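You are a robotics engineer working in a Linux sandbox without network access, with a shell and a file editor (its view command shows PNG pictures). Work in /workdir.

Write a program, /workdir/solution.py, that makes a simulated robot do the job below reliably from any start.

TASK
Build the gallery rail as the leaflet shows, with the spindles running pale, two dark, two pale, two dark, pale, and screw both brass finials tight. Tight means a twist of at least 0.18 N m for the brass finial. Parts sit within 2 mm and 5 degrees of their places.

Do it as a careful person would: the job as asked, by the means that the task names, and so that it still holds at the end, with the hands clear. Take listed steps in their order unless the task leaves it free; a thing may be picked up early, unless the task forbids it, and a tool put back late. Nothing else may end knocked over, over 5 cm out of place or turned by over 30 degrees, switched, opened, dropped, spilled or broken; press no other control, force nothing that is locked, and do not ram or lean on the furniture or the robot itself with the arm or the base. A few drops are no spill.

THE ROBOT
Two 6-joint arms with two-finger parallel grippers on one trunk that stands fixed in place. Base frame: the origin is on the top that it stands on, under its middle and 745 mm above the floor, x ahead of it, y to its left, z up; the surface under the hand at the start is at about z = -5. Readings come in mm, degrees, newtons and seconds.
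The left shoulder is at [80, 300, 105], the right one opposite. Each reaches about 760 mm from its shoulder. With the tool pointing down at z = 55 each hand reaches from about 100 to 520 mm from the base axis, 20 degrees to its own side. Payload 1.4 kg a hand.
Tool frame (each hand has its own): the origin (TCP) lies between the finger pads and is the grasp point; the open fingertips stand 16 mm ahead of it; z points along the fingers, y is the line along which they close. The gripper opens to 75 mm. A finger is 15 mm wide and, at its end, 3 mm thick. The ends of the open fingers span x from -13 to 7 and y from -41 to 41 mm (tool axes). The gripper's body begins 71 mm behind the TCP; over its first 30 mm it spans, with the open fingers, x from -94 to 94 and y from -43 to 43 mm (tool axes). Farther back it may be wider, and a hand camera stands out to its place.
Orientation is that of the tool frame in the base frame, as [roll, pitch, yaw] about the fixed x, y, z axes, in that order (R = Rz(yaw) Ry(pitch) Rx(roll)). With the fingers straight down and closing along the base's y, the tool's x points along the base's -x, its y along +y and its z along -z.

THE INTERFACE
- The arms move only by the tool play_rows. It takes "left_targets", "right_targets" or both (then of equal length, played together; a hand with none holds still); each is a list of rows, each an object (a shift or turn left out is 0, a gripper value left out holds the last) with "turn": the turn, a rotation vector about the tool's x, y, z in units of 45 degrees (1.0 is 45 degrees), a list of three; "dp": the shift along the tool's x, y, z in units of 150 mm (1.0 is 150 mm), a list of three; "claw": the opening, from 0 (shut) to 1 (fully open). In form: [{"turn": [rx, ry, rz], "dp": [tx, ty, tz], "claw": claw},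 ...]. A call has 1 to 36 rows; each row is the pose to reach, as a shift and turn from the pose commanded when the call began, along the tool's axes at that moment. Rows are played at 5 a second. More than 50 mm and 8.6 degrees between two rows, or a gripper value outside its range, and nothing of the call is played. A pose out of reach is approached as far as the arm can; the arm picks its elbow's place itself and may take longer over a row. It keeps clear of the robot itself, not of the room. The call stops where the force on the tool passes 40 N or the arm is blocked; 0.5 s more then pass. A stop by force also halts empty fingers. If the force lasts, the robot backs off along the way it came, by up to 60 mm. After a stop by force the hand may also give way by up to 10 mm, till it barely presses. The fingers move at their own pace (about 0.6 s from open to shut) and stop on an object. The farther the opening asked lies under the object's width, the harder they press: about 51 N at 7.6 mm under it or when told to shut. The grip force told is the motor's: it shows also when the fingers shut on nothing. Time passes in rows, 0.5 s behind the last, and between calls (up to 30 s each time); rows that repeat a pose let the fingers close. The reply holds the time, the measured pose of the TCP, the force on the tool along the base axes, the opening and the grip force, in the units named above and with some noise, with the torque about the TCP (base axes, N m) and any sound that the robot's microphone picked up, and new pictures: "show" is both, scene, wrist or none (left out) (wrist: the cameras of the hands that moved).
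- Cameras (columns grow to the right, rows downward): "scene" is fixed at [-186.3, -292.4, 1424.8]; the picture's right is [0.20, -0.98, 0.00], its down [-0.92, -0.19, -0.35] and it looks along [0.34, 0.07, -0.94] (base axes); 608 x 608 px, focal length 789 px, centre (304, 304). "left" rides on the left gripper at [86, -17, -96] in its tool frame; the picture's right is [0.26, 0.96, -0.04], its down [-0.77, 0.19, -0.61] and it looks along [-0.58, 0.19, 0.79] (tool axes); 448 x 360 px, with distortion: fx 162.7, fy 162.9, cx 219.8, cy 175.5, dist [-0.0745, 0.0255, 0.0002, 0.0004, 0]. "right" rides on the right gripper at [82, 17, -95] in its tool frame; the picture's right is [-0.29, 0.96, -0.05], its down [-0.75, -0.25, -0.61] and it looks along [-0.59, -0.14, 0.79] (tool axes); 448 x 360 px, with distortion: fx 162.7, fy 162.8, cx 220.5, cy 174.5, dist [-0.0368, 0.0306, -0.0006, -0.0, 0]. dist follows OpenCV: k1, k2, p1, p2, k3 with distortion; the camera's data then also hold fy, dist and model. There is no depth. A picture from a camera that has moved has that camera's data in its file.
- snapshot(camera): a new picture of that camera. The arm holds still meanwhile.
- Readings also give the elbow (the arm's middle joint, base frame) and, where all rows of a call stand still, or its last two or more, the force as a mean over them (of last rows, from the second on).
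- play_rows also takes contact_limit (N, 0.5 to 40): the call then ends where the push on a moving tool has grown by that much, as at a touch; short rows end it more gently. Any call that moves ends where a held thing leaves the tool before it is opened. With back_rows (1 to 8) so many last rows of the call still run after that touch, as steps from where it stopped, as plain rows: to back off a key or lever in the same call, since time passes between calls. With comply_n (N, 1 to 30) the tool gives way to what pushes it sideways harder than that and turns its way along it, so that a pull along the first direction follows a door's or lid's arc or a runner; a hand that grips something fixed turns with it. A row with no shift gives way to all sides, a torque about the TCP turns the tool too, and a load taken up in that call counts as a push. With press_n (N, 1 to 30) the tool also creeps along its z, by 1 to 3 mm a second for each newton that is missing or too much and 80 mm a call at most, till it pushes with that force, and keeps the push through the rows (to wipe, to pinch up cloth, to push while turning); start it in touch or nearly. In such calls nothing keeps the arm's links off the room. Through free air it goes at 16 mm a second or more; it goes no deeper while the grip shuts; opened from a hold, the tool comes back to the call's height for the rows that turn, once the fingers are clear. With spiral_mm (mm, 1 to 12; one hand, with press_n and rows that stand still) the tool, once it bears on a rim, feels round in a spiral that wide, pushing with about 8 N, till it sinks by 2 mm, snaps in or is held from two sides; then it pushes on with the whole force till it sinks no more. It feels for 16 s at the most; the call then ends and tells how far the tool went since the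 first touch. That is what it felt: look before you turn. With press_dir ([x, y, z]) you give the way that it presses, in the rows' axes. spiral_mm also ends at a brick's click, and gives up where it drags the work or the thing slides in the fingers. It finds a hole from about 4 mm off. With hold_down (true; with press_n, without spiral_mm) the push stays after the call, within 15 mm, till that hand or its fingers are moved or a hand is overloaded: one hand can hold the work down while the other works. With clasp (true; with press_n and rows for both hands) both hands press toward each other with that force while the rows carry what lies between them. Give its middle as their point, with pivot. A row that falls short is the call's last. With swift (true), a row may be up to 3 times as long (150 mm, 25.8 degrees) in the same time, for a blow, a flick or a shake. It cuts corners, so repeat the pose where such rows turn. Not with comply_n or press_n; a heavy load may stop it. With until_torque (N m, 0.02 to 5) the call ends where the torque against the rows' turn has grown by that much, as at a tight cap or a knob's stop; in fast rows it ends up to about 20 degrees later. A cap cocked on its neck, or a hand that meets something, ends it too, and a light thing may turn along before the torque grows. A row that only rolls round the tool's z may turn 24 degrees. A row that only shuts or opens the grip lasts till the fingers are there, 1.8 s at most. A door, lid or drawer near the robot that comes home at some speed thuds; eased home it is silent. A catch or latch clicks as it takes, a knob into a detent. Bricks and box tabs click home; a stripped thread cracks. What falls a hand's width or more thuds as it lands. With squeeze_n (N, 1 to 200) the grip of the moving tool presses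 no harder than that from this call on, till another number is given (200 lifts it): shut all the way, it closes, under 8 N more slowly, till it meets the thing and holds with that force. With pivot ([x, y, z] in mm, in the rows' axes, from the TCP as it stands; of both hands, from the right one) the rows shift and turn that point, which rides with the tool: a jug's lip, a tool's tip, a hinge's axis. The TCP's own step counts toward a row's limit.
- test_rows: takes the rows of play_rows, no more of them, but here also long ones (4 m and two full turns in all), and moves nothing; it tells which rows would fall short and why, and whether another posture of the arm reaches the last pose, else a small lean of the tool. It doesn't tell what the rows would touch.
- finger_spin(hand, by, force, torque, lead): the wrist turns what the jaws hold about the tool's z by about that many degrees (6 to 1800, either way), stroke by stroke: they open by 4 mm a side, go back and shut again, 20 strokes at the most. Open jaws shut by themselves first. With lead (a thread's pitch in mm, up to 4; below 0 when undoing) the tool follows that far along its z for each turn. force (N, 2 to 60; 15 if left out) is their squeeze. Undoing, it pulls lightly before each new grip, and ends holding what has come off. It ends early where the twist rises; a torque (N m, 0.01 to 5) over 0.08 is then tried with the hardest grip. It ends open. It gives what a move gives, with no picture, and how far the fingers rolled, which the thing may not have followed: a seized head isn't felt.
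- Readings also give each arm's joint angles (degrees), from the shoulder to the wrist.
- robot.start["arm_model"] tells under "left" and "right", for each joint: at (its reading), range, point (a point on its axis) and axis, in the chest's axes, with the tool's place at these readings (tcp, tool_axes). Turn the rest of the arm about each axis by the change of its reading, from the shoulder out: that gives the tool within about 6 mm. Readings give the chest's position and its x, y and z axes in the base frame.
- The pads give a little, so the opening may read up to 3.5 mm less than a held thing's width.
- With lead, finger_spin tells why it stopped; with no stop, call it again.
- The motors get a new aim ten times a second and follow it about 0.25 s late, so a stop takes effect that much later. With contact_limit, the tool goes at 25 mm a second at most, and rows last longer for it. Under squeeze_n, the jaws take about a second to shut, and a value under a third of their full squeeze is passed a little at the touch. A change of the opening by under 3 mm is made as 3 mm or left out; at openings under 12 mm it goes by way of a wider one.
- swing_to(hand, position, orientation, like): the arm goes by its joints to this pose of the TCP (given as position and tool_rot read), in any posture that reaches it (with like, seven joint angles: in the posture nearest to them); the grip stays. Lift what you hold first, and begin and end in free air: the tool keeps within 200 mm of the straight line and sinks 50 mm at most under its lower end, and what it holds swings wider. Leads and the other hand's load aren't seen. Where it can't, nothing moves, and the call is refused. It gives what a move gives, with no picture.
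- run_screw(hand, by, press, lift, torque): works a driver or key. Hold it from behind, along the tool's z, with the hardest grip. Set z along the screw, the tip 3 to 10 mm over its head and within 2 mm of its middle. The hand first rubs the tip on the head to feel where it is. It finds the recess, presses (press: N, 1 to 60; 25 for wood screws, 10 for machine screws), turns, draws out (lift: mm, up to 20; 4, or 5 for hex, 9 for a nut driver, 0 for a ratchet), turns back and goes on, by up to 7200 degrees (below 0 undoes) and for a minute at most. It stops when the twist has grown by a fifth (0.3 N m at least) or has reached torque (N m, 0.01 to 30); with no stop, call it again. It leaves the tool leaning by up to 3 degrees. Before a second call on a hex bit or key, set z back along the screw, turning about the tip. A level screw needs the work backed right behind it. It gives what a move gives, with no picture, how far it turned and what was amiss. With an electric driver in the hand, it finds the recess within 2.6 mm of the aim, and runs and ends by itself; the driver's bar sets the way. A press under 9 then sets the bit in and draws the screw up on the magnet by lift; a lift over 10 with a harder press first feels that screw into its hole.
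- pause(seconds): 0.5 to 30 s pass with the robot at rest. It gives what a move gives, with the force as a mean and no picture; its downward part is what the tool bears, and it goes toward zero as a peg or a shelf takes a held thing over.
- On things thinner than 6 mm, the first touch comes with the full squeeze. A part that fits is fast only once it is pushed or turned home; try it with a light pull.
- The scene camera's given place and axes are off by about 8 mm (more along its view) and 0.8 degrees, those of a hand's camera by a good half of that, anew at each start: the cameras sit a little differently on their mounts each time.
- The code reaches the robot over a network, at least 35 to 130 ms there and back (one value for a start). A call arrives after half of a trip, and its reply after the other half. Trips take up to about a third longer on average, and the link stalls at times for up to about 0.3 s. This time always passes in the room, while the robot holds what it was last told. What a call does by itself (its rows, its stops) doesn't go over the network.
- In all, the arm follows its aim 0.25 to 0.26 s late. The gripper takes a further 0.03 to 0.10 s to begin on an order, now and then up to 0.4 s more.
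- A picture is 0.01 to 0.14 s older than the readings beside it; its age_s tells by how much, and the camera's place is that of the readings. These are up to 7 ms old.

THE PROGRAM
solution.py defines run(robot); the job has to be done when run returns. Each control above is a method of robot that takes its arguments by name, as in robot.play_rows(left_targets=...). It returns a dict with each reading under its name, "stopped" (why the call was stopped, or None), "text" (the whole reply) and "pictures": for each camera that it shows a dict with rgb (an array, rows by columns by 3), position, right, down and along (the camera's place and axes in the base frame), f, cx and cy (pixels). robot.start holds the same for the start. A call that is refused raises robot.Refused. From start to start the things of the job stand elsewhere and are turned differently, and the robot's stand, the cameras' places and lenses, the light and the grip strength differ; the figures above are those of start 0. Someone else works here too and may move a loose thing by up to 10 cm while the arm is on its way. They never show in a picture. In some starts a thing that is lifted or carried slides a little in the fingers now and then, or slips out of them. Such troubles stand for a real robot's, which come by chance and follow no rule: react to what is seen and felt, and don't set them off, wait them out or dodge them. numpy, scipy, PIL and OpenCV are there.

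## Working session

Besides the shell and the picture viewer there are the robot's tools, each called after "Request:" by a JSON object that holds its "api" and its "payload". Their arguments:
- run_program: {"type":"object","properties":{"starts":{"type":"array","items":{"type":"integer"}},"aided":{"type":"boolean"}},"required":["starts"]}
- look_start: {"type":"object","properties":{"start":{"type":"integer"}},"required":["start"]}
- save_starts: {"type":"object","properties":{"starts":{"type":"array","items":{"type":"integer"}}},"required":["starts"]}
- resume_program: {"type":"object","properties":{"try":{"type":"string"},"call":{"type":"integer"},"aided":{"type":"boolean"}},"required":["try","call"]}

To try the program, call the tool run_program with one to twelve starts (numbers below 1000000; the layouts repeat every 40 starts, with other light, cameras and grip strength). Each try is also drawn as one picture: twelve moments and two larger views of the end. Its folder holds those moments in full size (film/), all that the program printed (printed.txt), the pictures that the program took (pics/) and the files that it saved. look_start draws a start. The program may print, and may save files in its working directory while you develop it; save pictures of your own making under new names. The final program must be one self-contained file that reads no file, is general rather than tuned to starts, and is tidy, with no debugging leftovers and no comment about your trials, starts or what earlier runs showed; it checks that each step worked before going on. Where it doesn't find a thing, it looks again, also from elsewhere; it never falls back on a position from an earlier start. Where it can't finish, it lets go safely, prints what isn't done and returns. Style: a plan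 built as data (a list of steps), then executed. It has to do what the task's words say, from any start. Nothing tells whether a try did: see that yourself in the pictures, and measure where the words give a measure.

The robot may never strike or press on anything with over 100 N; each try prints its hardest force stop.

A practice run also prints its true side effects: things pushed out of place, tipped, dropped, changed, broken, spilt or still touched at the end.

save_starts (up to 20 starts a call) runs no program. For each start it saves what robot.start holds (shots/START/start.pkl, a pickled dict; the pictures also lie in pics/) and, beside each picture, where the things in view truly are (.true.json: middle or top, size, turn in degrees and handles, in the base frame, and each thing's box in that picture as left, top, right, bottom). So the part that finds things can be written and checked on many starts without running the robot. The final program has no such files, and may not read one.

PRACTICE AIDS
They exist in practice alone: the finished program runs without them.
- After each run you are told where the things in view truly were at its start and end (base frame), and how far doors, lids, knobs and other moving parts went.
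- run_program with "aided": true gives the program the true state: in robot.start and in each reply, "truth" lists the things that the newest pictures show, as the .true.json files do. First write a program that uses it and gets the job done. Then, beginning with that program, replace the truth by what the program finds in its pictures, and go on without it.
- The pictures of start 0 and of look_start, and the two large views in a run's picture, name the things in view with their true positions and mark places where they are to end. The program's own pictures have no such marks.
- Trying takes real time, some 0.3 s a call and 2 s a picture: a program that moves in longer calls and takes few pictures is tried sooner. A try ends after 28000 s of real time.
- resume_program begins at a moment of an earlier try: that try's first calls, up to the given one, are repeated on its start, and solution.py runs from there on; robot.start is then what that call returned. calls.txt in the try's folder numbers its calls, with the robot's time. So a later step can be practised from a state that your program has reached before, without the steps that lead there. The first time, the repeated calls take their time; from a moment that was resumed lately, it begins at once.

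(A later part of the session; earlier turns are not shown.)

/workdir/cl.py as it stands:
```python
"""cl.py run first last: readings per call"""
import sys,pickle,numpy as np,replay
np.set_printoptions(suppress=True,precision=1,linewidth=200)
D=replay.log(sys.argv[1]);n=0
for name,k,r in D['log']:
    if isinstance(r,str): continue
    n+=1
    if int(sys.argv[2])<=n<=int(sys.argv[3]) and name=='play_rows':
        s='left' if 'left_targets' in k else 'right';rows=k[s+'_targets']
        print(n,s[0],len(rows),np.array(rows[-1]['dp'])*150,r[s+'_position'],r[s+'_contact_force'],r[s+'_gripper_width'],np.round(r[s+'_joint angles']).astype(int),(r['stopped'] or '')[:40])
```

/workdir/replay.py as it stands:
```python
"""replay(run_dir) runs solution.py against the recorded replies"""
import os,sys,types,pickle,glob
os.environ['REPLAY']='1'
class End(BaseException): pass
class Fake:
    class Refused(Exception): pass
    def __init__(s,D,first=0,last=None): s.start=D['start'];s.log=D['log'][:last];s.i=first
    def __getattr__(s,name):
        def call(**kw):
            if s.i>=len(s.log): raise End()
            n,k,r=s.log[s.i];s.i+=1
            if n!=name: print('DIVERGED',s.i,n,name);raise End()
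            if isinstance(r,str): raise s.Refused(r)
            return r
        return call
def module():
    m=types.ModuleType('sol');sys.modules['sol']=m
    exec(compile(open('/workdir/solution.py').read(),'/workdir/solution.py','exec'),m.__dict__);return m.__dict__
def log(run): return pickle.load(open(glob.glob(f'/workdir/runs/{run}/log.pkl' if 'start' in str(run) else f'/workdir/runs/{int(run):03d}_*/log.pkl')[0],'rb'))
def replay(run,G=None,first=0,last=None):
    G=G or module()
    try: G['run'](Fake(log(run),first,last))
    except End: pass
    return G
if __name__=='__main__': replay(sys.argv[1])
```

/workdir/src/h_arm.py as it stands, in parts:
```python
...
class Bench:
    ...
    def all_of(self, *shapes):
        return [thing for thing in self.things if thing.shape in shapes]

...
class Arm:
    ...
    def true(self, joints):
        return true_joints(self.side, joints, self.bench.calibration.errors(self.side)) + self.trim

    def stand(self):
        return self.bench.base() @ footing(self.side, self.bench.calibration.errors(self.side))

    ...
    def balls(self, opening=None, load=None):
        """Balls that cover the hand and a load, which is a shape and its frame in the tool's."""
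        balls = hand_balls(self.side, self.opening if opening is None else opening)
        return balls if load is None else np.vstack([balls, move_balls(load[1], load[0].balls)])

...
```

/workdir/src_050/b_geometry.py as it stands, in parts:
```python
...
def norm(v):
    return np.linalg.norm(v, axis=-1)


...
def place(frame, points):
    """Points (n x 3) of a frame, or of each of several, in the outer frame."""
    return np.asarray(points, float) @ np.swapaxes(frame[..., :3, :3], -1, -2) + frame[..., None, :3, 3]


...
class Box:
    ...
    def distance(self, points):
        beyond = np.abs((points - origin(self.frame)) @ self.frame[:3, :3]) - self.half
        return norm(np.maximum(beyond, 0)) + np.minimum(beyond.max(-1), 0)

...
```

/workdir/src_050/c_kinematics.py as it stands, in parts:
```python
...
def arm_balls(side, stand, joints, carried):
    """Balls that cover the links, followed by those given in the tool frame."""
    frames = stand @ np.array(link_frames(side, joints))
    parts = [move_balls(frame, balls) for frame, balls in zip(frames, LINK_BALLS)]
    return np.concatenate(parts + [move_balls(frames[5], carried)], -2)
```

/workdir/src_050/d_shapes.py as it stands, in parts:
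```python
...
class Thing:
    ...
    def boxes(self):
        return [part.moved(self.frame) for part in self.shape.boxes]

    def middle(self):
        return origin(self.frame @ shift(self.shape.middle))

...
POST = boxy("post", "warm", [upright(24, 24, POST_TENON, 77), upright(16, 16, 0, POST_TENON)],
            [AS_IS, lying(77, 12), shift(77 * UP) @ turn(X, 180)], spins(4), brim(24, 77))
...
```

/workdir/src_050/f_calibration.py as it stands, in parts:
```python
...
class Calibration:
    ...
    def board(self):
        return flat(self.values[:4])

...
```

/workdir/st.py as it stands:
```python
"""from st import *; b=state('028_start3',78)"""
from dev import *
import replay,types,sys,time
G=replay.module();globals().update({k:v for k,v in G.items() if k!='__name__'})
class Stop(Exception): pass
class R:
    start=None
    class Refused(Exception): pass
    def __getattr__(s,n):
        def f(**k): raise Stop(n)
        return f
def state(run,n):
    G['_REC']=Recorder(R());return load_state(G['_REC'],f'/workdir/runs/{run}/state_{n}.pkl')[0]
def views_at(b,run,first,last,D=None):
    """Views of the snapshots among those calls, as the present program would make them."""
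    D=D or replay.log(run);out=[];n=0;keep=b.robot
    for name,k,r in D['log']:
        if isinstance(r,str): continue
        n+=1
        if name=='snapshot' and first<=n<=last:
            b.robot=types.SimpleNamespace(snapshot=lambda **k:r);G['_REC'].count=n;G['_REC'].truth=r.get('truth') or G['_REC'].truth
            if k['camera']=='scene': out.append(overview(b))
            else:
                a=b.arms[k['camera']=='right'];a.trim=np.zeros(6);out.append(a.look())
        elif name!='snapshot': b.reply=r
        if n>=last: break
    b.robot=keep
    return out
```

Request:
{"api": "run_program", "payload": {"starts": [161,162,96,101,111,118], "aided": true}}

```text
start 161: the program ran to its end; ended at 1539 s after 1075 calls; force stops 0; side effects: none; picture: runs/053_start161/film.png
truly, at the start (base frame, mm): ash spindle middle [365.0, 125.0, 48.0], turned -171.0 degrees; walnut spindle middle [334.0, 156.0, 48.0], turned 120.0 degrees; walnut spindle middle [428.0, 63.0, 48.0], turned 102.0 degrees; ash spindle middle [463.0, 99.0, 48.0], turned 56.0 degrees; ash spindle middle [432.0, 130.0, 48.0], turned 139.0 degrees; walnut spindle middle [397.0, 94.0, 48.0], turned 59.0 degrees; walnut spindle middle [401.0, 161.0, 48.0], turned 75.0 degrees; ash spindle middle [370.0, 192.0, 48.0], turned 78.0 degrees; gallery post middle [414.0, -493.0, 36.0], turned 42.0 degrees; gallery post middle [129.0, -190.0, 36.0], turned -157.0 degrees; top rail middle [339.0, -232.0, 6.0], turned -107.0 degrees; brass finial middle [166.0, -475.0, 11.0], turned 1.0 degrees; brass finial middle [208.0, -394.0, 11.0], turned 141.0 degrees; gallery rail leaflet middle [521.0, -192.0, 131.0], turned -104.0 degrees; spindle block middle [399.0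, 128.0, 10.0], turned -135.0 degrees; post block middle [290.0, -543.0, 10.0], turned -104.0 degrees
truly, at the end (base frame, mm): ash spindle middle [201.0, -295.0, 52.0], turned 72.0 degrees; walnut spindle middle [251.0, -61.0, 52.0], turned 66.0 degrees; walnut spindle middle [210.0, -256.0, 52.0], turned 171.0 degrees; ash spindle middle [259.0, -21.0, 52.0], turned -14.0 degrees; ash spindle middle [226.0, -178.0, 52.0], turned 68.0 degrees; walnut spindle middle [218.0, -217.0, 52.0], turned -9.0 degrees; walnut spindle middle [243.0, -100.0, 52.0], turned 20.0 degrees; ash spindle middle [234.0, -139.0, 52.0], turned 24.0 degrees; gallery post middle [193.0, -335.0, 47.0], turned 168.0 degrees; gallery post middle [267.0, 18.0, 47.0], turned -102.0 degrees; top rail middle [231.0, -159.0, 94.0], turned -102.0 degrees; brass finial middle [267.0, 18.0, 119.0], turned -104.0 degrees; brass finial middle [193.0, -335.0, 119.0], turned 70.0 degrees; post block middle [290.0, -543.0, 10.0], turned -104.0 degrees
Trying to stand a dark spindle in hole 7: the spindle does not find its way in.
Trying to stand a dark spindle in hole 7: the fingers did not close squarely on the spindle.
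The gallery rail is built and both finials are tight.

start 162: the program ran to its end; ended at 1252 s after 705 calls; force stops 0; side effects: none; picture: runs/053_start162/film.png
truly, at the start (base frame, mm): ash spindle middle [148.0, -4.0, 42.0], turned 6.0 degrees; walnut spindle middle [211.0, -25.0, 42.0], turned -51.0 degrees; walnut spindle middle [249.0, -3.0, 42.0], turned -93.0 degrees; ash spindle middle [135.0, -70.0, 42.0], turned -101.0 degrees; ash spindle middle [186.0, 18.0, 42.0], turned -17.0 degrees; walnut spindle middle [110.0, -27.0, 42.0], turned -21.0 degrees; walnut spindle middle [173.0, -47.0, 42.0], turned 15.0 degrees; ash spindle middle [224.0, 40.0, 42.0], turned -121.0 degrees; gallery post middle [361.0, -380.0, 30.0], turned -122.0 degrees; gallery post middle [413.0, -548.0, 30.0], turned 166.0 degrees; top rail middle [458.0, -97.0, 0.0], turned -42.0 degrees; brass finial middle [696.0, -602.0, 5.0], turned 174.0 degrees; brass finial middle [494.0, -411.0, 5.0], turned -43.0 degrees; post block middle [676.0, -402.0, 4.0], turned -107.0 degrees; gallery rail leaflet middle [580.0, -19.0, 124.0], turned -46.0 degrees; spindle block middle [179.0, -15.0, 4.0], turned -60.0 degrees
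truly, at the end (base frame, mm): ash spindle middle [416.0, -261.0, 46.0], turned -88.0 degrees; walnut spindle middle [361.0, -202.0, 46.0], turned -95.0 degrees; walnut spindle middle [334.0, -173.0, 46.0], turned -167.0 degrees; ash spindle middle [497.0, -348.0, 46.0], turned 163.0 degrees; ash spindle middle [388.0, -231.0, 46.0], turned -100.0 degrees; walnut spindle middle [443.0, -290.0, 46.0], turned -145.0 degrees; walnut spindle middle [470.0, -319.0, 46.0], turned -67.0 degrees; ash spindle middle [306.0, -144.0, 46.0], turned 134.0 degrees; gallery post middle [525.0, -378.0, 41.0], turned -137.0 degrees; gallery post middle [279.0, -115.0, 41.0], turned -136.0 degrees; top rail middle [402.0, -246.0, 88.0], turned -47.0 degrees; brass finial middle [525.0, -378.0, 113.0], turned -93.0 degrees; brass finial middle [279.0, -115.0, 113.0], turned -40.0 degrees
Trying to lay the finials within reach: the finial does not show where it was.
Trying to lay the finials within reach: the finial does not show where it was.
Trying to set the left post on its rod: the post does not show where it was.
The gallery rail is built and both finials are tight.

start 96: the program ran to its end; ended at 1217 s after 687 calls; force stops 0; side effects: none; picture: runs/053_start96/film.png
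truly, at the start (base frame, mm): ash spindle middle [248.0, 23.0, 44.0], turned 54.0 degrees; walnut spindle middle [206.0, 36.0, 44.0], turned 10.0 degrees; walnut spindle middle [122.0, 63.0, 44.0], turned -176.0 degrees; ash spindle middle [164.0, 50.0, 44.0], turned 166.0 degrees; ash spindle middle [263.0, 70.0, 44.0], turned -147.0 degrees; walnut spindle middle [138.0, 111.0, 44.0], turned 12.0 degrees; walnut spindle middle [179.0, 97.0, 44.0], turned 173.0 degrees; ash spindle middle [221.0, 84.0, 44.0], turned -164.0 degrees; gallery post middle [534.0, -490.0, 33.0], turned -156.0 degrees; gallery post middle [365.0, -592.0, 33.0], turned 0.0 degrees; top rail middle [463.0, -260.0, 2.0], turned -92.0 degrees; brass finial middle [290.0, -263.0, 7.0], turned -96.0 degrees; brass finial middle [341.0, -536.0, 7.0], turned 46.0 degrees; gallery rail leaflet middle [617.0, -230.0, 127.0], turned -86.0 degrees; spindle block middle [193.0, 67.0, 6.0], turned -108.0 degrees; post block middle [515.0, -597.0, 6.0], turned -76.0 degrees
truly, at the end (base frame, mm): ash spindle middle [344.0, -390.0, 48.0], turned 3.0 degrees; walnut spindle middle [340.0, -350.0, 48.0], turned -72.0 degrees; walnut spindle middle [320.0, -152.0, 48.0], turned 138.0 degrees; ash spindle middle [316.0, -112.0, 48.0], turned 98.0 degrees; ash spindle middle [332.0, -271.0, 48.0], turned 142.0 degrees; walnut spindle middle [336.0, -311.0, 48.0], turned -73.0 degrees; walnut spindle middle [324.0, -191.0, 48.0], turned 122.0 degrees; ash spindle middle [328.0, -231.0, 48.0], turned 146.0 degrees; gallery post middle [312.0, -72.0, 44.0], turned -85.0 degrees; gallery post middle [348.0, -430.0, 44.0], turned 5.0 degrees; top rail middle [330.0, -251.0, 90.0], turned -84.0 degrees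; brass finial middle [348.0, -430.0, 115.0], turned -130.0 degrees; brass finial middle [312.0, -72.0, 115.0], turned -101.0 degrees; post block middle [515.0, -597.0, 6.0], turned -76.0 degrees
Trying to lay the finials within reach: the finial does not show where it was.
Trying to lay the finials within reach: the finial does not show where it was.
The gallery rail is built and both finials are tight.

start 101: the program ran to its end; ended at 1127 s after 632 calls; force stops 0; side effects: none; picture: runs/053_start101/film.png
truly, at the start (base frame, mm): ash spindle middle [516.0, 380.0, 46.0], turned 106.0 degrees; walnut spindle middle [483.0, 342.0, 46.0], turned 35.0 degrees; walnut spindle middle [416.0, 399.0, 46.0], turned 175.0 degrees; ash spindle middle [450.0, 370.0, 46.0], turned 76.0 degrees; ash spindle middle [549.0, 352.0, 46.0], turned 82.0 degrees; walnut spindle middle [482.0, 409.0, 46.0], turned -68.0 degrees; walnut spindle middle [517.0, 313.0, 46.0], turned 54.0 degrees; ash spindle middle [449.0, 437.0, 46.0], turned 147.0 degrees; gallery post middle [141.0, 3.0, 34.0], turned 160.0 degrees; gallery post middle [175.0, -195.0, 34.0], turned 52.0 degrees; top rail middle [435.0, -19.0, 4.0], turned -92.0 degrees; brass finial middle [144.0, -228.0, 9.0], turned -122.0 degrees; brass finial middle [162.0, -87.0, 9.0], turned -26.0 degrees; post block middle [368.0, -303.0, 8.0], turned 32.0 degrees; spindle block middle [483.0, 375.0, 8.0], turned -130.0 degrees; gallery rail leaflet middle [589.0, 0.0, 128.0], turned -95.0 degrees
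truly, at the end (base frame, mm): ash spindle middle [280.0, 34.0, 50.0], turned -12.0 degrees; walnut spindle middle [298.0, 112.0, 50.0], turned -41.0 degrees; walnut spindle middle [263.0, -44.0, 50.0], turned 48.0 degrees; ash spindle middle [289.0, 73.0, 50.0], turned -1.0 degrees; ash spindle middle [254.0, -83.0, 50.0], turned -25.0 degrees; walnut spindle middle [271.0, -5.0, 50.0], turned -157.0 degrees; walnut spindle middle [307.0, 151.0, 50.0], turned -10.0 degrees; ash spindle middle [316.0, 190.0, 50.0], turned 5.0 degrees; gallery post middle [325.0, 229.0, 45.0], turned -101.0 degrees; gallery post middle [245.0, -122.0, 45.0], turned -12.0 degrees; top rail middle [285.0, 54.0, 92.0], turned -103.0 degrees; brass finial middle [245.0, -122.0, 117.0], turned -4.0 degrees; brass finial middle [325.0, 229.0, 117.0], turned -115.0 degrees; post block middle [368.0, -303.0, 8.0], turned 32.0 degrees; spindle block middle [482.0, 375.0, 8.0], turned -130.0 degrees
Trying to put the right finial on its rod: the finial slipped out of the fingers.
The gallery rail is built and both finials are tight.

start 111: the program ran to its end; ended at 1072 s after 601 calls; force stops 0; side effects: none; picture: runs/053_start111/film.png
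truly, at the start (base frame, mm): ash spindle middle [231.0, 111.0, 44.0], turned -10.0 degrees; walnut spindle middle [297.0, 225.0, 44.0], turned 156.0 degrees; walnut spindle middle [188.0, 136.0, 44.0], turned 21.0 degrees; ash spindle middle [210.0, 174.0, 44.0], turned -35.0 degrees; ash spindle middle [232.0, 212.0, 44.0], turned 3.0 degrees; walnut spindle middle [275.0, 187.0, 44.0], turned 156.0 degrees; walnut spindle middle [253.0, 149.0, 44.0], turned -48.0 degrees; ash spindle middle [254.0, 250.0, 44.0], turned -20.0 degrees; gallery post middle [419.0, -478.0, 32.0], turned 97.0 degrees; gallery post middle [409.0, -313.0, 32.0], turned -95.0 degrees; top rail middle [467.0, -103.0, 2.0], turned -43.0 degrees; brass finial middle [376.0, -538.0, 7.0], turned 101.0 degrees; brass finial middle [715.0, -312.0, 7.0], turned -131.0 degrees; spindle block middle [242.0, 180.0, 6.0], turned -30.0 degrees; post block middle [608.0, -412.0, 6.0], turned -27.0 degrees; gallery rail leaflet middle [600.0, -36.0, 126.0], turned -48.0 degrees
truly, at the end (base frame, mm): ash spindle middle [264.0, -68.0, 48.0], turned -11.0 degrees; walnut spindle middle [419.0, -251.0, 48.0], turned 137.0 degrees; walnut spindle middle [316.0, -129.0, 48.0], turned -17.0 degrees; ash spindle middle [342.0, -160.0, 48.0], turned -75.0 degrees; ash spindle middle [368.0, -190.0, 48.0], turned -34.0 degrees; walnut spindle middle [290.0, -99.0, 48.0], turned 134.0 degrees; walnut spindle middle [394.0, -221.0, 48.0], turned -156.0 degrees; ash spindle middle [445.0, -282.0, 48.0], turned -80.0 degrees; gallery post middle [238.0, -37.0, 43.0], turned 131.0 degrees; gallery post middle [471.0, -312.0, 43.0], turned -50.0 degrees; top rail middle [354.0, -175.0, 90.0], turned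 -50.0 degrees; brass finial middle [471.0, -312.0, 115.0], turned -159.0 degrees; brass finial middle [238.0, -38.0, 115.0], turned -94.0 degrees; spindle block middle [241.0, 181.0, 6.0], turned -29.0 degrees
The gallery rail is built and both finials are tight.

start 118: the program ran to its end; ended at 1206 s after 650 calls; force stops 0; side effects: none; picture: runs/053_start118/film.png
truly, at the start (base frame, mm): ash spindle middle [299.0, 152.0, 42.0], turned -162.0 degrees; walnut spindle middle [257.0, 163.0, 42.0], turned -114.0 degrees; walnut spindle middle [172.0, 187.0, 42.0], turned 99.0 degrees; ash spindle middle [215.0, 175.0, 42.0], turned 98.0 degrees; ash spindle middle [271.0, 212.0, 42.0], turned 14.0 degrees; walnut spindle middle [313.0, 200.0, 42.0], turned -132.0 degrees; walnut spindle middle [228.0, 223.0, 42.0], turned -16.0 degrees; ash spindle middle [186.0, 235.0, 42.0], turned 76.0 degrees; gallery post middle [472.0, -386.0, 31.0], turned -95.0 degrees; gallery post middle [220.0, -189.0, 31.0], turned -160.0 degrees; top rail middle [447.0, -57.0, 0.0], turned -95.0 degrees; brass finial middle [309.0, -364.0, 5.0], turned 154.0 degrees; brass finial middle [141.0, -466.0, 5.0], turned -69.0 degrees; spindle block middle [243.0, 193.0, 4.0], turned -106.0 degrees; post block middle [307.0, -498.0, 22.0], turned -88.0 degrees; gallery rail leaflet middle [599.0, -107.0, 125.0], turned -100.0 degrees
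truly, at the end (base frame, mm): ash spindle middle [305.0, 22.0, 46.0], turned 139.0 degrees; walnut spindle middle [300.0, -58.0, 46.0], turned -168.0 degrees; walnut spindle middle [292.0, -178.0, 46.0], turned 99.0 degrees; ash spindle middle [294.0, -138.0, 46.0], turned 95.0 degrees; ash spindle middle [297.0, -98.0, 46.0], turned -35.0 degrees; walnut spindle middle [302.0, -18.0, 46.0], turned 174.0 degrees; walnut spindle middle [289.0, -218.0, 46.0], turned -9.0 degrees; ash spindle middle [286.0, -258.0, 46.0], turned -26.0 degrees; gallery post middle [284.0, -297.0, 42.0], turned -95.0 degrees; gallery post middle [307.0, 62.0, 42.0], turned -93.0 degrees; top rail middle [295.0, -118.0, 88.0], turned -94.0 degrees; brass finial middle [307.0, 62.0, 113.0], turned 73.0 degrees; brass finial middle [284.0, -297.0, 113.0], turned 122.0 degrees; post block middle [307.0, -498.0, 22.0], turned -88.0 degrees; spindle block middle [242.0, 194.0, 4.0], turned -105.0 degrees
Trying to put the right finial on its rod: the finial does not show where it was.
The gallery rail is built and both finials are tight.
```

```bash
cd /workdir; ./sm 053; python ck.py 053; for s in 162 96 118; do echo == $s; ./tr 053_start$s 60 900 "sight finial|hunted|TROUBLE|improvised|route finial" 120 | head -24; done
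```

```text
== 053_start101 calls 632 pecks 15 routes 15: The gallery rail is built and both finials are tight.
478  the finial slipped out of the fingers 437
== 053_start111 calls 601 pecks 13 routes 13: The gallery rail is built and both finials are tight.
== 053_start118 calls 650 pecks 16 routes 15: The gallery rail is built and both finials are tight.
499  the finial does not show where it was 427
== 053_start161 calls 1075 pecks 30 routes 19: The gallery rail is built and both finials are tight.
577  the spindle does not find its way in 430
595  the fingers did not close squarely on the spindle 430
== 053_start162 calls 705 pecks 14 routes 17: The gallery rail is built and both finials are tight.
76  the finial does not show where it was 273
89  the finial does not show where it was 298
134  the post does not show where it was 314
== 053_start96 calls 687 pecks 17 routes 16: The gallery rail is built and both finials are tight.
78  the finial does not show where it was 268
89  the finial does not show where it was 268
053_start101 awwaawwa off 0.7 tilt 0
053_start111 awwaawwa off 1.2 tilt 0
053_start118 awwaawwa off 1.3 tilt 0
053_start161 awwaawwa off 1.2 tilt 0
053_start162 awwaawwa off 0.9 tilt 0
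053_start96 awwaawwa off 1.2 tilt 0
== 162
73 route finial 34.17 right 131 [-337.14 222.1 -15.]
75 sight finial 27 0.59 [-0.01 0.1 2.8 0.3 -1.0 -0.5]
76 STATE TROUBLE the finial does not show where it was 273
84 hunted finial [0.6 -1.04 -0.] T[-3.3 16.3 1.1]90
84 improvised finial right 0.66
86 sight finial 52 1.0 [-0.03 0.03 -0.7 -2.2 0.7 -1.2]
88 sight finial 64 0.6 [-0.16 -0.14 0.3 4.7 5.9 -0.2]
89 STATE TROUBLE the finial does not show where it was 298
97 hunted finial [11.34 -9.26 1.2] T[-9. 25.2 -0.]90
97 route finial 30.31 right 165 [117.77 -271.7 -15.]
99 sight finial 32 0.7 [0.02 0.21 1.9 1.4 -0.7 0.4]
101 sight finial 67 0.7 [-0.02 -0.08 -0.2 -0.4 -0.4 0.4]
112 sight finial 43 0.91 [0.14 -0. -0.6 -0.0 -1.4 0.1]
112 improvised finial right -0.29
114 sight finial 51 0.98 [-0.04 0.0 0.9 -1.5 4.3 -1.5]
116 sight finial 90 0.98 [0.04 0. -0.6 0.6 0.0 -0.8]
131 sight finial 43 0.86 [0.06 0.0 19.1 -1.6 -2.1 -0.7]
134 STATE TROUBLE the post does not show where it was 314
142 hunted post [-17.99 50.65 -26.5] T[-2.6 11.6 1.2]90
492 route finial 2.16 right 5 direct
495 sight finial 34 0.85 [0.23 0.0 -0.1 0.2 0.5 0.2]
497 sight finial 72 0.84 [-0.32 0.0 -0.1 0.1 0.2 -1.6]
527 route finial 2.67 right 1 direct
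531 sight finial 52 0.96 [-0.06 -0.0 1.5 0.3 2.1 0.4]
== 96
74 route finial 37.12 right 84 [187.46 -221.3 -15.]
77 sight finial 24 0.51 [0. -0. -1.08 1.4 -1.5 -0.0]
78 STATE TROUBLE the finial does not show where it was 268
86 hunted finial [-1.01 1.67 0.] T[0.5 -3. -0.7]90
86 route finial 38.68 right 96 [-74.43 -84.2 -15.]
88 sight finial 21 0.46 [0. 0.08 -0.8 0.2 -0.2 -0.3]
89 STATE TROUBLE the finial does not show where it was 268
99 hunted finial [-0.26 -0.59 -0.] T[0.7 -2.2 -0.9]90
99 route finial 37.05 right 83 [240.1 -220.6 -15.]
101 sight finial 20 0.43 [0.01 0.0 2.6 0.1 -1.2 -0.3]
103 sight finial 49 0.51 [-0.03 0.1 -3.6 -1.0 -0.1 -1.5]
114 sight finial 42 0.89 [-0.17 -0. -1.3 0.4 -3.5 0.1]
472 route finial 2.97 right 1 direct
475 sight finial 40 0.87 [-0.02 -0.0 0.1 -0.6 -1.9 -0.0]
477 sight finial 89 0.91 [0.01 -0.1 0.7 -0.1 0.3 0.0]
507 route finial 3.97 right 1 direct
510 sight finial 46 0.92 [-0.16 0.0 0.3 -0.2 0.4 0.6]
512 sight finial 96 0.92 [-0.15 0.0 0.5 -0.4 0.3 -0.1]
== 118
71 route finial 29.13 right 41 [-53.79 -142.2 -15.]
74 sight finial 30 0.86 [0.03 -0.0 2.2 0.4 0.4 0.0]
76 sight finial 63 0.84 [-0.04 -0.1 1.6 -0.4 -0.0 0.3]
85 sight finial 33 0.92 [-0.05 0.0 -2.1 1.2 -0.7 -0.1]
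461 route finial 2.41 left 5 direct
464 sight finial 27 0.82 [0.22 0.0 0.0 0.1 -2.9 0.4]
466 sight finial 53 0.91 [0.17 0.0 0.0 0.5 -0.3 0.2]
495 route finial 14.74 right 12 [-98.68 -98.6 -15.]
498 sight finial 0 0.0 [0. 0. 0. 0. 0. 0.]
499 STATE TROUBLE the finial does not show where it was 427
507 hunted finial [-79.89 51.91 -0.] T[-6.3 15.4 -2.1]90
507 route finial 3.24 right 1 direct
509 sight finial 38 0.97 [0. -0.04 0.2 -1.1 -0.8 -0.0]
511 sight finial 83 0.98 [0.01 -0.1 0.1 -0.0 0.0 -0.5]
```

```bash
cd /workdir && cat > mv.py <<'E'
"""mv.py run first last: truth changes"""
import sys,numpy as np,replay
np.set_printoptions(suppress=True,precision=0,linewidth=200)
D=replay.log(sys.argv[1]);n=0;last={}
for name,k,r in D['log']:
    if isinstance(r,str): continue
    n+=1
    for t in r.get('truth') or []:
        p=np.array(t.get('middle') or t.get('top'));nm=t['name']
        L=last.setdefault(nm,[])
        if not any(np.linalg.norm(p-q)<2 for q in L):
            L.append(p)
            if int(sys.argv[2])<=n<=int(sys.argv[3]): print(n,nm,p)
E
python mv.py 053_start162 0 145 | grep -v spindle; python cl.py 053_start162 73 133; ./tr 053_start162 73 135 "gripped|STOP|REPLY|route|found" 200
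```

```text
74 r 15 [  52.4 -494.4  157.6] [446.8, -423.9, 57.3] [-0.8, 0.3, 0.9] 47.9 [-27   7   0 123   9  59 -36] 
76 r 1 [ 0.9 -1.3  1.3] [447.0, -424.3, 54.3] [-0.1, 0.4, 0.3] 47.9 [-27   8   0 123   9  59 -36] 
77 r 3 [-78.8  14.  -54.2] [450.3, -404.5, 146.5] [-3.8, 2.7, -1.7] 75.0 [-28  19   0  83  62  47 -53] 
79 r 15 [-42.5 -64.7  17.9] [523.2, -433.9, 152.4] [2.8, -1.4, 0.9] 75.0 [-19  19   0  82  43  95  59] 
81 r 17 [ 24.2 -72.5 -31.4] [446.8, -420.6, 134.3] [2.3, -0.6, 0.9] 75.0 [-28  14   0  92  54  51 -69] 
83 r 10 [-90.9  13.6  64.4] [508.5, -331.7, 146.5] [-3.3, -0.1, -1.7] 75.0 [-3 18  0 83 46 97 19] 
85 r 16 [-163.6 -189.4  193.4] [661.1, -593.4, 61.7] [-3.0, 2.2, -0.3] 36.1 [-33  58   0  52  26  77 115] 
87 r 3 [-3.3 -1.4 26.7] [677.3, -601.3, 43.4] [-3.4, 2.2, -0.6] 36.1 [-32  65   0  45  26  78 116] 
89 r 2 [  0.5  -0.2 -27.7] [660.0, -592.2, 56.1] [7.1, -5.7, -0.1] 36.1 [-32  58   0  54  25  78 116] 
90 r 11 [  57.8    4.6 -105.4] [624.1, -543.7, 158.8] [-4.6, 1.7, -1.9] 75.0 [-27  35   0  73  12  88  44] 
92 r 22 [ 29.1 -43.1 -72.2] [539.6, -515.8, 153.5] [0.0, 0.6, -1.0] 75.0 [ -19   36    0   56   66   91 -110] 
94 r 12 [ 23.7 -72.9  20.4] [615.2, -536.1, 167.6] [-2.1, 2.1, 0.0] 75.0 [-21  45   0  45  42  92 -28] 
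96 r 15 [ 20.  -24.3 -16.9] [589.7, -557.9, 171.7] [-0.7, 0.1, -0.7] 75.0 [-26  52   0  26  67 103  80] 
98 r 13 [  99.9 -184.6  -24.2] [470.2, -424.7, 60.2] [-3.5, 0.8, -1.0] 36.1 [-22  27   0  87  46  75  -7] 
100 r 3 [ 1.9  5.  26.8] [479.7, -417.2, 42.8] [0.3, -0.4, 0.6] 36.1 [-21  28   0  88  42  75  -7] 
102 r 3 [ 2.2  1.4 22.7] [485.8, -414.0, 22.7] [-4.0, 0.8, 2.5] 36.1 [-20  31   0  90  39  75  -7] 
103 r 1 [-0.1  1.4  1.5] [486.2, -412.4, 22.1] [-4.6, -0.6, 0.2] 35.8 [-20  31   0  90  39  75  -7] 
104 r 1 [-0.1  0.5  1.1] [486.1, -412.2, 21.7] [-2.0, -1.4, 1.8] 36.1 [-20  31   0  90  39  75  -6] 
105 r 3 [0. 0. 0.] [485.9, -411.8, 20.8] [-0.4, 0.0, 1.4] 25.2 [-20  31   0  90  39  75  -6] 
106 r 3 [-10.5   5.9 -26.6] [483.7, -409.1, 36.7] [-0.6, -0.9, -1.5] 25.2 [-20  31   0  86  44  75  -6] 
107 r 7 [ 166.4 -114.1  -96.4] [280.6, -495.3, 45.8] [2.4, -0.2, -0.8] 25.2 [-42   4   0 117  45  93  12] 
108 r 2 [ 3.7 -2.7 18.8] [280.9, -497.0, 29.4] [0.6, 0.3, 0.5] 25.2 [-42   6   0 120  40  93  12] 
109 r 8 [ 3.8 -0.1 14.5] [280.1, -495.8, 22.4] [-0.5, 0.3, 0.5] 25.2 [-42   6   0 121  39  93  12] stopped in row 8 (right hand): the force
110 r 3 [0. 0. 0.] [281.1, -497.7, 22.4] [0.1, -0.2, 1.1] 38.4 [-42   6   0 121  38  93  12] 
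111 r 4 [ -2.3   0.6 -49.7] [274.0, -489.0, 68.2] [0.3, 0.1, -1.0] 38.4 [-42   0   0 116  49  93  12] 
113 r 14 [-309.8  240.8   89.9] [656.0, -610.5, 65.1] [-4.1, 2.3, -0.1] 35.3 [-34  58   0  54  24  78 115] 
115 r 3 [ 2.3 -6.3 28.9] [676.3, -610.8, 45.1] [-0.9, 2.1, 0.1] 35.3 [-33  65   0  44  25  78 115] 
117 r 3 [-1.3 -2.5 23.2] [692.9, -614.7, 29.6] [-5.2, 1.8, 0.1] 35.3 [-32  74   0  31  30  78 116] 
118 r 1 [-1.3 -1.9  0.3] [693.0, -614.9, 30.2] [2.1, -2.6, 1.2] 35.3 [-32  74   0  30  30  78 116] 
119 r 1 [-1.4 -2.1  0.3] [691.9, -614.2, 28.9] [-2.5, 2.6, 0.9] 35.3 [-32  73   0  31  30  78 116] 
120 r 3 [0. 0. 0.] [692.9, -615.1, 29.7] [1.9, -1.3, 2.1] 24.9 [-32  73   0  32  29  78 116] 
121 r 3 [ 14.5  19.1 -21.7] [687.4, -610.9, 40.6] [-1.4, 1.4, -1.7] 24.9 [-32  73   0  28  36  78 116] 
122 r 4 [ -8.3 -14.8   7. ] [684.4, -608.6, 32.2] [5.8, -3.5, -0.5] 24.9 [-32  73   0  29  36  79 116] 
123 r 3 [  7.8   8.6 -14. ] [679.4, -608.8, 44.1] [-3.0, 2.2, 0.5] 24.9 [-32  77   0  17  46  79 116] 
124 r 36 [-250.8 -279.9 -345. ] [189.1, -492.1, 46.9] [0.8, -0.7, -0.5] 24.9 [-23   9   0 129  65 122 -92] 
125 r 1 [-5.7  7.5  9.1] [178.3, -487.5, 39.9] [-1.4, 0.9, -0.6] 24.9 [-22  10   0 132  65 124 -96] 
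126 r 2 [-8.1 -7.4 15.3] [175.7, -487.3, 22.5] [-0.1, -0.5, -0.7] 24.9 [-22  12   0 135  60 124 -96] 
127 r 7 [-5.4 -6.2  9. ] [174.6, -489.5, 18.0] [1.6, 1.0, 3.8] 24.9 [-22  14   0 135  59 126 -96] 
128 r 2 [ 3.9  1.9 -4. ] [174.3, -489.9, 18.5] [-0.1, 0.1, -1.8] 24.9 [-22  14   0 135  59 126 -96] 
129 r 3 [0. 0. 0.] [173.8, -489.2, 19.6] [-0.6, 0.7, 1.6] 37.8 [-22  14   0 135  60 126 -96] 
130 r 4 [ -0.6  -0.9 -50.5] [204.7, -469.6, 52.2] [-0.9, -1.0, -0.7] 38.1 [-15  14   0 126  73 122 -89] 
132 r 21 [ -54.6  -74.2 -158.1] [356.3, -377.7, 105.0] [1.0, -0.2, 1.2] 47.0 [-15   1   0 108  54  94  15] 
73 route finial 34.17 right 131 [-337.14 222.1 -15.]
84 found finial [483.88 -424.26 3.9] 0.0 T[-3.3 16.3 1.1]90
97 found finial [682.02 -637.34 4.0] 0.0 T[-9. 25.2 -0.]90
97 route finial 30.31 right 165 [117.77 -271.7 -15.]
105 gripped 25.2 [0.18 -0.12 0.3 0.5 -0.1 -2.1] T[-1.5 15.9 0.4]90
120 gripped 24.9 [-0.87 0.44 -0.2 3.4 5.0 -2.7] T[-4.5 22.4 2.7]90
131 route post 1.31 right 3 directTraceback (most recent call last):
  File "/workdir/mv.py", line 11, in <module>
    if not any(np.linalg.norm(p-q)<2 for q in L):
           ~~~^^^^^^^^^^^^^^^^^^^^^^^^^^^^^^^^^^
  File "/workdir/mv.py", line 11, in <genexpr>
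    if not any(np.linalg.norm(p-q)<2 for q in L):
                              ~^~
TypeError: unsupported operand type(s) for -: 'NoneType' and 'NoneType'
```

```bash
cd /workdir && grep -n "def true_place" -A16 shim.py; cat ck.py; python - <<'E'
import replay
D=replay.log('053_start162')
for name,k,r in D['log']:
    if not isinstance(r,str) and r.get('truth'): print(r['truth'][:2]);break
E
```

```text
34:def true_place(bench, shape, frame):
35-    m = origin(frame @ shift(shape.middle))
36-    t = min(truth_of(bench, {'rail': 'top rail'}.get(shape.name, shape.name)), key=lambda t: norm(t[0] - m), default=None)
37-    return 'T?' if t is None else f'T{np.round(t[0] - m, 1)}{t[1]}'
38-SHAPES = {k: v for k, v in list(globals().items()) if isinstance(v, Shape)}
39-def save_state(bench, tag, extra=None):
40-    nm = {id(v): k for k, v in SHAPES.items()}; c = bench.calibration
41-    th = lambda t: (nm[id(t.shape)], {k: v for k, v in t.__dict__.items() if k != 'shape'})
42-    st = dict(things=[th(t) for t in bench.things], arms=[(a.trim, a.held and th(a.held), a.grip, a.command, a.first_grip) for a in bench.arms], extra=extra,
43-              cal={k: v for k, v in c.__dict__.items() if k != 'sightings'}, sightings=[tuple(x.__dict__.values()) for x in c.sightings],
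44-              reply={k: v for k, v in bench.reply.items() if k != 'pictures'}, count=_REC.count, random=RANDOM.bit_generator.state,
45-              start=_START or _REC.start, scene=bench.scene and (bench.scene.picture, bench.scene.frame, bench.scene.blind),
46-              other={k: v for k, v in bench.__dict__.items() if k not in ('scene', 'robot', 'reply', 'arms', 'calibration', 'things', 'views')})
47-    if not os.environ.get('REPLAY'): pickle.dump(st, open(f'state_{_REC.count}.pkl', 'wb'))
48-    trace('STATE', tag, __import__('resource').getrusage(0).ru_maxrss // 1024)
49-def load_state(robot, path):
50-    st = pickle.load(open(path, 'rb')); b = Bench.__new__(Bench); b.robot, b.reply = types.SimpleNamespace(start=st['start']), st['start']; b.__dict__.update(st['other']); b.views = []
"""ck.py RUN: the last true state seen in each aided try"""
import sys,glob,numpy as np,replay
for d in sorted(glob.glob(f'runs/{sys.argv[1]}_*')):
    D=replay.log(d[5:]);T=[r['truth'] for n,k,r in D['log'] if not isinstance(r,str) and r.get('truth') and r.get('pictures')]
    last=[]
    for t in T[::-1][:25]:
        for e in t:
            if not any(x['name']==e['name'] and np.linalg.norm(np.subtract(x['centre'],e['centre'])[:2])<15 for x in last) and sum(x['name']==e['name'] for x in last)<{'ash spindle':4,'walnut spindle':4,'gallery post':2,'brass finial':2}.get(e['name'],1): last.append(e)
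    P=sorted([e for e in last if e['name']=='gallery post'],key=lambda e:-e['centre'][1]);a,b=(np.array(p['centre']) for p in P);u=(b-a)/np.linalg.norm(b-a);v=np.cross([0,0,1],u)
    loc=lambda e:np.array([u,v,[0,0,1]])@(e['centre']-a)
    S=sorted([e for e in last if e['name'].endswith('spindle')],key=lambda e:loc(e)[0])
    rest=[(e,(180,0,47)) for e in last if e['name']=='top rail']+[(e,(360*(loc(e)[0]>180),0,72)) for e in last if 'finial' in e['name']]
    print(d[5:],''.join(e['name'][0] for e in S),'off',round(max(np.linalg.norm(loc(e)-p) for e,p in [(e,(40*i+40,0,5)) for i,e in enumerate(S)]+rest),1),'tilt',max(e['tilt'] for e in S+P+[e for e,_ in rest]))
[{'name': 'ash spindle', 'centre': [148.0, -4.0, 42.0], 'size': [16.0, 16.0, 83.0], 'yaw': 6.0, 'tilt': 0, 'foot_top_z': [1.0, 83.0]}, {'name': 'walnut spindle', 'centre': [211.0, -25.0, 42.0], 'size': [16.0, 16.0, 83.0], 'yaw': -51.0, 'tilt': 0, 'foot_top_z': [1.0, 83.0]}]
```

```bash
cd /workdir && sed -i "s/p=np.array(t.get('middle') or t.get('top'))/p=np.array(t['centre'])/; s/print(n,nm,p)/print(n,nm,p,t['tilt'])/" mv.py && python mv.py 053_start162 0 145 | grep -v spindle; python - <<'E'
import replay
D=replay.log('053_start162');n=0
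for name,k,r in D['log']:
    if isinstance(r,str): continue
    n+=1
    if 70<n<135 and r.get('truth'): print(n,[(t['centre'],t['tilt']) for t in r['truth'] if 'gallery post' in t['name']])
E
```

```text
1 gallery post [ 361. -380.   30.] 0
1 gallery post [ 413. -548.   30.] 0
1 top rail [458. -97.   0.] 0
1 brass finial [ 696. -602.    5.] 90
1 brass finial [ 494. -411.    5.] 90
1 gallery rail leaflet [580. -19. 124.] 0
18 post block [ 676. -402.    4.] 0
87 brass finial [ 695. -611.    5.] 90
89 brass finial [ 695. -614.    4.] 90
106 brass finial [ 491. -408.   19.] 88
107 brass finial [ 286. -496.   28.] 90
108 brass finial [ 287. -497.   11.] 90
109 brass finial [ 285. -496.    5.] 90
117 brass finial [ 697. -622.    4.] 90
121 brass finial [ 689. -617.   14.] 97
122 brass finial [ 685. -616.    6.] 98
123 brass finial [ 678. -612.   18.] 100
124 brass finial [ 186. -488.   33.] 98
125 brass finial [ 174. -483.   26.] 97
126 brass finial [ 172. -483.    9.] 97
127 brass finial [ 171. -485.    5.] 95
129 brass finial [ 173. -485.    4.] 90
130 gallery post [ 389. -334.    4.] 90
71 [([361.0, -380.0, 30.0], 0), ([413.0, -548.0, 30.0], 0)]
72 [([361.0, -380.0, 30.0], 0), ([413.0, -548.0, 30.0], 0)]
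73 [([361.0, -380.0, 30.0], 0), ([413.0, -548.0, 30.0], 0)]
74 [([361.0, -380.0, 30.0], 0), ([413.0, -548.0, 30.0], 0)]
75 [([361.0, -380.0, 30.0], 0), ([413.0, -548.0, 30.0], 0)]
76 [([361.0, -380.0, 30.0], 0), ([413.0, -548.0, 30.0], 0)]
77 [([361.0, -380.0, 30.0], 0), ([413.0, -548.0, 30.0], 0)]
78 [([361.0, -380.0, 30.0], 0), ([413.0, -548.0, 30.0], 0)]
79 [([361.0, -380.0, 30.0], 0), ([413.0, -548.0, 30.0], 0)]
80 [([361.0, -380.0, 30.0], 0), ([413.0, -548.0, 30.0], 0)]
81 [([361.0, -380.0, 30.0], 0), ([413.0, -548.0, 30.0], 0)]
82 [([361.0, -380.0, 30.0], 0), ([413.0, -548.0, 30.0], 0)]
83 [([361.0, -380.0, 30.0], 0), ([413.0, -548.0, 30.0], 0)]
84 [([361.0, -380.0, 30.0], 0), ([413.0, -548.0, 30.0], 0)]
85 [([361.0, -380.0, 30.0], 0), ([413.0, -548.0, 30.0], 0)]
86 [([361.0, -380.0, 30.0], 0), ([413.0, -548.0, 30.0], 0)]
87 [([361.0, -380.0, 30.0], 0), ([413.0, -548.0, 30.0], 0)]
88 [([361.0, -380.0, 30.0], 0), ([413.0, -548.0, 30.0], 0)]
89 [([361.0, -380.0, 30.0], 0), ([413.0, -548.0, 30.0], 0)]
90 [([361.0, -380.0, 30.0], 0), ([413.0, -548.0, 30.0], 0)]
91 [([361.0, -380.0, 30.0], 0), ([413.0, -548.0, 30.0], 0)]
92 [([361.0, -380.0, 30.0], 0), ([413.0, -548.0, 30.0], 0)]
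93 [([361.0, -380.0, 30.0], 0), ([413.0, -548.0, 30.0], 0)]
94 [([361.0, -380.0, 30.0], 0), ([413.0, -548.0, 30.0], 0)]
95 [([361.0, -380.0, 30.0], 0), ([413.0, -548.0, 30.0], 0)]
96 [([361.0, -380.0, 30.0], 0), ([413.0, -548.0, 30.0], 0)]
97 [([361.0, -380.0, 30.0], 0), ([413.0, -548.0, 30.0], 0)]
98 [([361.0, -380.0, 30.0], 0), ([413.0, -548.0, 30.0], 0)]
99 [([361.0, -380.0, 30.0], 0), ([413.0, -548.0, 30.0], 0)]
100 [([361.0, -380.0, 30.0], 0), ([413.0, -548.0, 30.0], 0)]
101 [([361.0, -380.0, 30.0], 0), ([413.0, -548.0, 30.0], 0)]
102 [([361.0, -380.0, 30.0], 0), ([413.0, -548.0, 30.0], 0)]
103 [([361.0, -380.0, 30.0], 0), ([413.0, -548.0, 30.0], 0)]
104 [([361.0, -380.0, 30.0], 0), ([413.0, -548.0, 30.0], 0)]
105 [([361.0, -380.0, 30.0], 0), ([413.0, -548.0, 30.0], 0)]
106 [([361.0, -380.0, 30.0], 0), ([413.0, -548.0, 30.0], 0)]
107 [([361.0, -380.0, 30.0], 0), ([413.0, -548.0, 30.0], 0)]
108 [([361.0, -380.0, 30.0], 0), ([413.0, -548.0, 30.0], 0)]
109 [([361.0, -380.0, 30.0], 0), ([413.0, -548.0, 30.0], 0)]
110 [([361.0, -380.0, 30.0], 0), ([413.0, -548.0, 30.0], 0)]
111 [([361.0, -380.0, 30.0], 0), ([413.0, -548.0, 30.0], 0)]
112 [([361.0, -380.0, 30.0], 0), ([413.0, -548.0, 30.0], 0)]
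113 [([361.0, -380.0, 30.0], 0), ([413.0, -548.0, 30.0], 0)]
114 [([361.0, -380.0, 30.0], 0), ([413.0, -548.0, 30.0], 0)]
115 [([361.0, -380.0, 30.0], 0), ([413.0, -548.0, 30.0], 0)]
116 [([361.0, -380.0, 30.0], 0), ([413.0, -548.0, 30.0], 0)]
117 [([361.0, -380.0, 30.0], 0), ([413.0, -548.0, 30.0], 0)]
118 [([361.0, -380.0, 30.0], 0), ([413.0, -548.0, 30.0], 0)]
119 [([361.0, -380.0, 30.0], 0), ([413.0, -548.0, 30.0], 0)]
120 [([361.0, -380.0, 30.0], 0), ([413.0, -548.0, 30.0], 0)]
121 [([361.0, -380.0, 30.0], 0), ([413.0, -548.0, 30.0], 0)]
122 [([361.0, -380.0, 30.0], 0), ([413.0, -548.0, 30.0], 0)]
123 [([361.0, -380.0, 30.0], 0), ([413.0, -548.0, 30.0], 0)]
124 [([361.0, -380.0, 30.0], 0), ([413.0, -548.0, 30.0], 0)]
125 [([361.0, -380.0, 30.0], 0), ([413.0, -548.0, 30.0], 0)]
126 [([361.0, -380.0, 30.0], 0), ([413.0, -548.0, 30.0], 0)]
127 [([362.0, -379.0, 30.0], 2), ([413.0, -548.0, 30.0], 0)]
128 [([362.0, -379.0, 30.0], 2), ([413.0, -548.0, 30.0], 0)]
129 [([362.0, -379.0, 30.0], 2), ([413.0, -548.0, 30.0], 0)]
130 [([389.0, -334.0, 4.0], 90), ([413.0, -548.0, 30.0], 0)]
131 [([389.0, -334.0, 4.0], 90), ([413.0, -548.0, 30.0], 0)]
132 [([389.0, -334.0, 4.0], 90), ([413.0, -548.0, 30.0], 0)]
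133 [([389.0, -334.0, 4.0], 90), ([413.0, -548.0, 30.0], 0)]
134 [([389.0, -334.0, 4.0], 90), ([413.0, -548.0, 30.0], 0)]
```

```bash
cd /workdir && ls runs/053_start162/state_* | tr '\n' ' '; cat > t50.py <<'E'
from st import *
b=state('053_start162',131);arm=b.arms[1]
D=replay.log('053_start162');L=[x for x in D['log'] if not isinstance(x[2],str)]
post=min(b.all_of(POST),key=lambda t:norm(place(b.calibration.board(),[t.middle()])[0]-(361,-380,30)))
print(place(b.calibration.board(),[post.middle()]))
for c in (124,125,126,127,128,129,130):
    b.reply=L[c-1][2]
    B=arm_balls(arm.side,arm.stand(),arm.true(arm.joints),arm.balls())
    d=np.min([p.distance(B[:,:3])-B[:,3] for p in post.boxes()],0);i=np.argsort(d)[:3]
    print(c,i,d[i].round(),place(b.calibration.board(),B[i[:1],:3]).round())
E
python t50.py; ./tr 053_start162 55 73 "found post" 200; ls runs/053_start162/film
```

```text
runs/053_start162/state_131.pkl runs/053_start162/state_134.pkl runs/053_start162/state_185.pkl runs/053_start162/state_250.pkl runs/053_start162/state_273.pkl runs/053_start162/state_296.pkl runs/053_start162/state_336.pkl runs/053_start162/state_361.pkl runs/053_start162/state_385.pkl runs/053_start162/state_407.pkl runs/053_start162/state_427.pkl runs/053_start162/state_43.pkl runs/053_start162/state_447.pkl runs/053_start162/state_451.pkl runs/053_start162/state_492.pkl runs/053_start162/state_527.pkl runs/053_start162/state_554.pkl runs/053_start162/state_609.pkl runs/053_start162/state_69.pkl runs/053_start162/state_704.pkl runs/053_start162/state_705.pkl runs/053_start162/state_73.pkl runs/053_start162/state_76.pkl runs/053_start162/state_89.pkl [[ 355.86 -390.57   29.27]]
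124 [ 16  93 106] [33. 61. 67.] [[ 320. -421.  133.]]
125 [ 16  15 107] [22. 63. 68.] [[ 310. -412.  119.]]
126 [ 16  15 107] [10. 48. 58.] [[ 307. -411.  101.]]
127 [ 16  15 107] [ 3. 38. 53.] [[ 307. -410.   92.]]
128 [ 16  15 107] [ 3. 37. 53.] [[ 306. -410.   91.]]
129 [ 16  15 107] [ 3. 37. 53.] [[ 306. -409.   92.]]
130 [ 16 106  94] [14. 52. 52.] [[ 337. -385.  121.]]
61 found post [356.06 -390.64 27.7] 1.0 T[-4.7 10.7 2.2]0
65 found post [398.6 -557.54 28.23] 1.0 T[2.3 17.1 1.8]0
00_0s.png
01_29s.png
02_79s.png
03_157s.png
04_222s.png
05_308s.png
06_427s.png
07_588s.png
08_763s.png
09_959s.png
10_1125s.png
11_1252s.png
```

```bash
cd /workdir && ./tr 053_start161 440 680 "PECK|route|TROUBLE|hunted|gripped|watch|REPLY" 140 | head -50; ./tr 053_start161 470 530 "in hand|afresh|steadied" 160 | head -30
```

```text
452 PECK 3 -0.44 [-0.8, 1.1, 2.0]
471 PECK 4 0.27 [0.5, 1.0, 2.1]
474 watch 10 [93.96 -23.67 180.5] [-104.7 -74.8 26.7]
491 PECK 5 -0.98 [-0.6, -0.1, 2.3]
507 PECK 6 -3.02 [-1.2, 2.1, 2.3]
517 PECK 7 -2.42 [-0.5, 2.1, 1.4]
536 PECK 8 -0.15 [-0.1, 0.4, 1.8]
539 watch 14 [46.57 55.63 170.3] [-103.6 -73.9 21.9]
556 PECK 9 0.06 [-0.3, -0.4, 2.4]
566 PECK 10 -2.32 [-1.2, 1.6, 3.4]
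576 PECK 11 -1.3 [1.0, 1.5, 1.8]
577 STATE TROUBLE the spindle does not find its way in 430
586 route spindle 21.0 left 5 [140. 0. -15.]
593 gripped 0.0 [-0. -0.15 0.18 0.6 0.4 -1.1] T[0.9 13.1 -6.1]91
595 STATE TROUBLE the fingers did not close squarely on the spindle 430
603 hunted spindle [-0.38 3.32 -4.8] T[1.2 9.8 -1.2]91
603 route spindle 32.2 left 9 [-608.72 -182.21 -20.]
610 gripped 13.0 [0.04 -0.08 -0.0 -0.2 -0.1 -0.5] T[3.5 11.2 -0.2]91
618 route spindle 32.93 left 5 [140. 0. -15.]
624 gripped 12.7 [0.02 -0.14 -0.1 1.5 0.6 -1.3] T[1. 11.2 -2.4]91
632 PECK 0 -12.03 [0.2, -1.8, 0.3]
638 route spindle 2.41 right 2 direct
647 gripped 12.6 [0.03 -0.04 0.0 0.4 -0.8 1.5] T[3.7 -4. -2.]0
657 PECK 0 -14.95 [0.6, -1.7, 2.4]
662 route spindle 3.48 right 1 direct
668 gripped 12.6 [-0.06 -0.15 -0.2 -0.8 -0.3 -0.4] T[5.7 4.9 -1.2]0
470 steadied left 0.96 post 20 1.0 [0.09 -0.2 -0.2]
470 steadied left 0.96 rod 0 0.0 [0.09 -0.2 -0.2]
471 in hand [1, 1] 73 0.91 [0.04 0.1 -0.0 0.3 -0.0 -0.3] T[3.9 -3.8 -1.9]3
476 afresh 76 0.93 -> 75 0.91 [0.1 -0.5 -0.1 0.0 -0.1 -0.1]
476 in hand [1, 1] 75 0.91 [0.12 -0. -0.1 -0. -0.1 -0.] T[2.5 -3.8 -1.8]0
479 in hand [1, 1] 75 0.94 [0. 0.35 -0.0 -0.0 -0.2 -0.2] T[3.2 -4. -1.9]0
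482 in hand [1, 1] 77 0.92 [0.05 0.3 0.0 0.0 -0.5 0.4] T[2.2 -3.8 -1.5]0
485 in hand [1, 1] 78 0.92 [0.08 0.3 0.0 0.0 -0.5 0.2] T[2.7 -3.9 -1.4]0
488 in hand [1, 1] 82 0.96 [0.09 0.0 0.0 0.1 -0.7 0.1] T[3. -3.6 -2.]0
491 in hand [1, 1] 71 0.95 [-0. 0.16 -0.1 0.4 -0.5 -0.3] T[3.9 -3.9 -1.7]1
495 afresh 88 0.95 -> 88 0.95 [-0.1 1.1 -0.1 -0.1 -0.3 -0.0]
495 in hand [1, 1] 88 0.95 [-0.17 0. -0.1 -0. -0.3 0.] T[3.4 -3.8 -1.9]1
498 in hand [1, 1] 84 0.97 [-0.03 -0.0 0.1 -0.0 -0.4 -0.0] T[2.8 -3.1 -1.7]0
501 in hand [1, 1] 92 0.98 [-0.01 0.0 0.4 -0. -0.9 -0.] T[3.7 -3.2 -1.6]0
504 in hand [1, 1] 79 0.88 [-0.02 -0.7 -0.7 0.2 0.1 -0.3] T[3.4 -4.1 -1.9]1
507 in hand [1, 1] 68 0.96 [0.04 0.5 0.2 0.3 -0.8 -0.0] T[3.5 -3.8 -1.7]1
511 afresh 85 0.91 -> 84 0.91 [-0.1 -0.0 -0.7 0.0 0.2 -0.2]
511 in hand [1, 1] 84 0.91 [-0.11 -0. -0.7 0. 0.2 -0.] T[2.9 -3.2 -2.]1
514 in hand [1, 1] 80 0.9 [-0.03 0.18 -0.2 -0.0 -0.1 0.2] T[3. -3.1 -2.2]0
517 in hand [1, 1] 67 0.93 [0.12 1.3 0.1 0.4 -0.6 -0.2] T[3.1 -4. -1.3]0
521 afresh 81 0.94 -> 83 0.97 [0.5 1.0 0.0 0.0 -0.3 0.1]
521 in hand [1, 1] 83 0.97 [0.54 0. 0.0 -0. -0.3 0.] T[2.8 -3.2 -1.8]1
524 in hand [1, 1] 78 0.87 [0.05 -0.0 -1.3 0.1 0.0 -0.6] T[4. -3.6 -1.8]0
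527 in hand [1, 1] 83 0.95 [0.04 0.3 0.5 -0.1 -0.7 0.0] T[3.5 -4.4 -2.3]1
530 in hand [1, 1] 74 0.87 [0.07 -0.6 -1.4 0.3 0.3 -0.9] T[4.2 -4. -1.6]0
```

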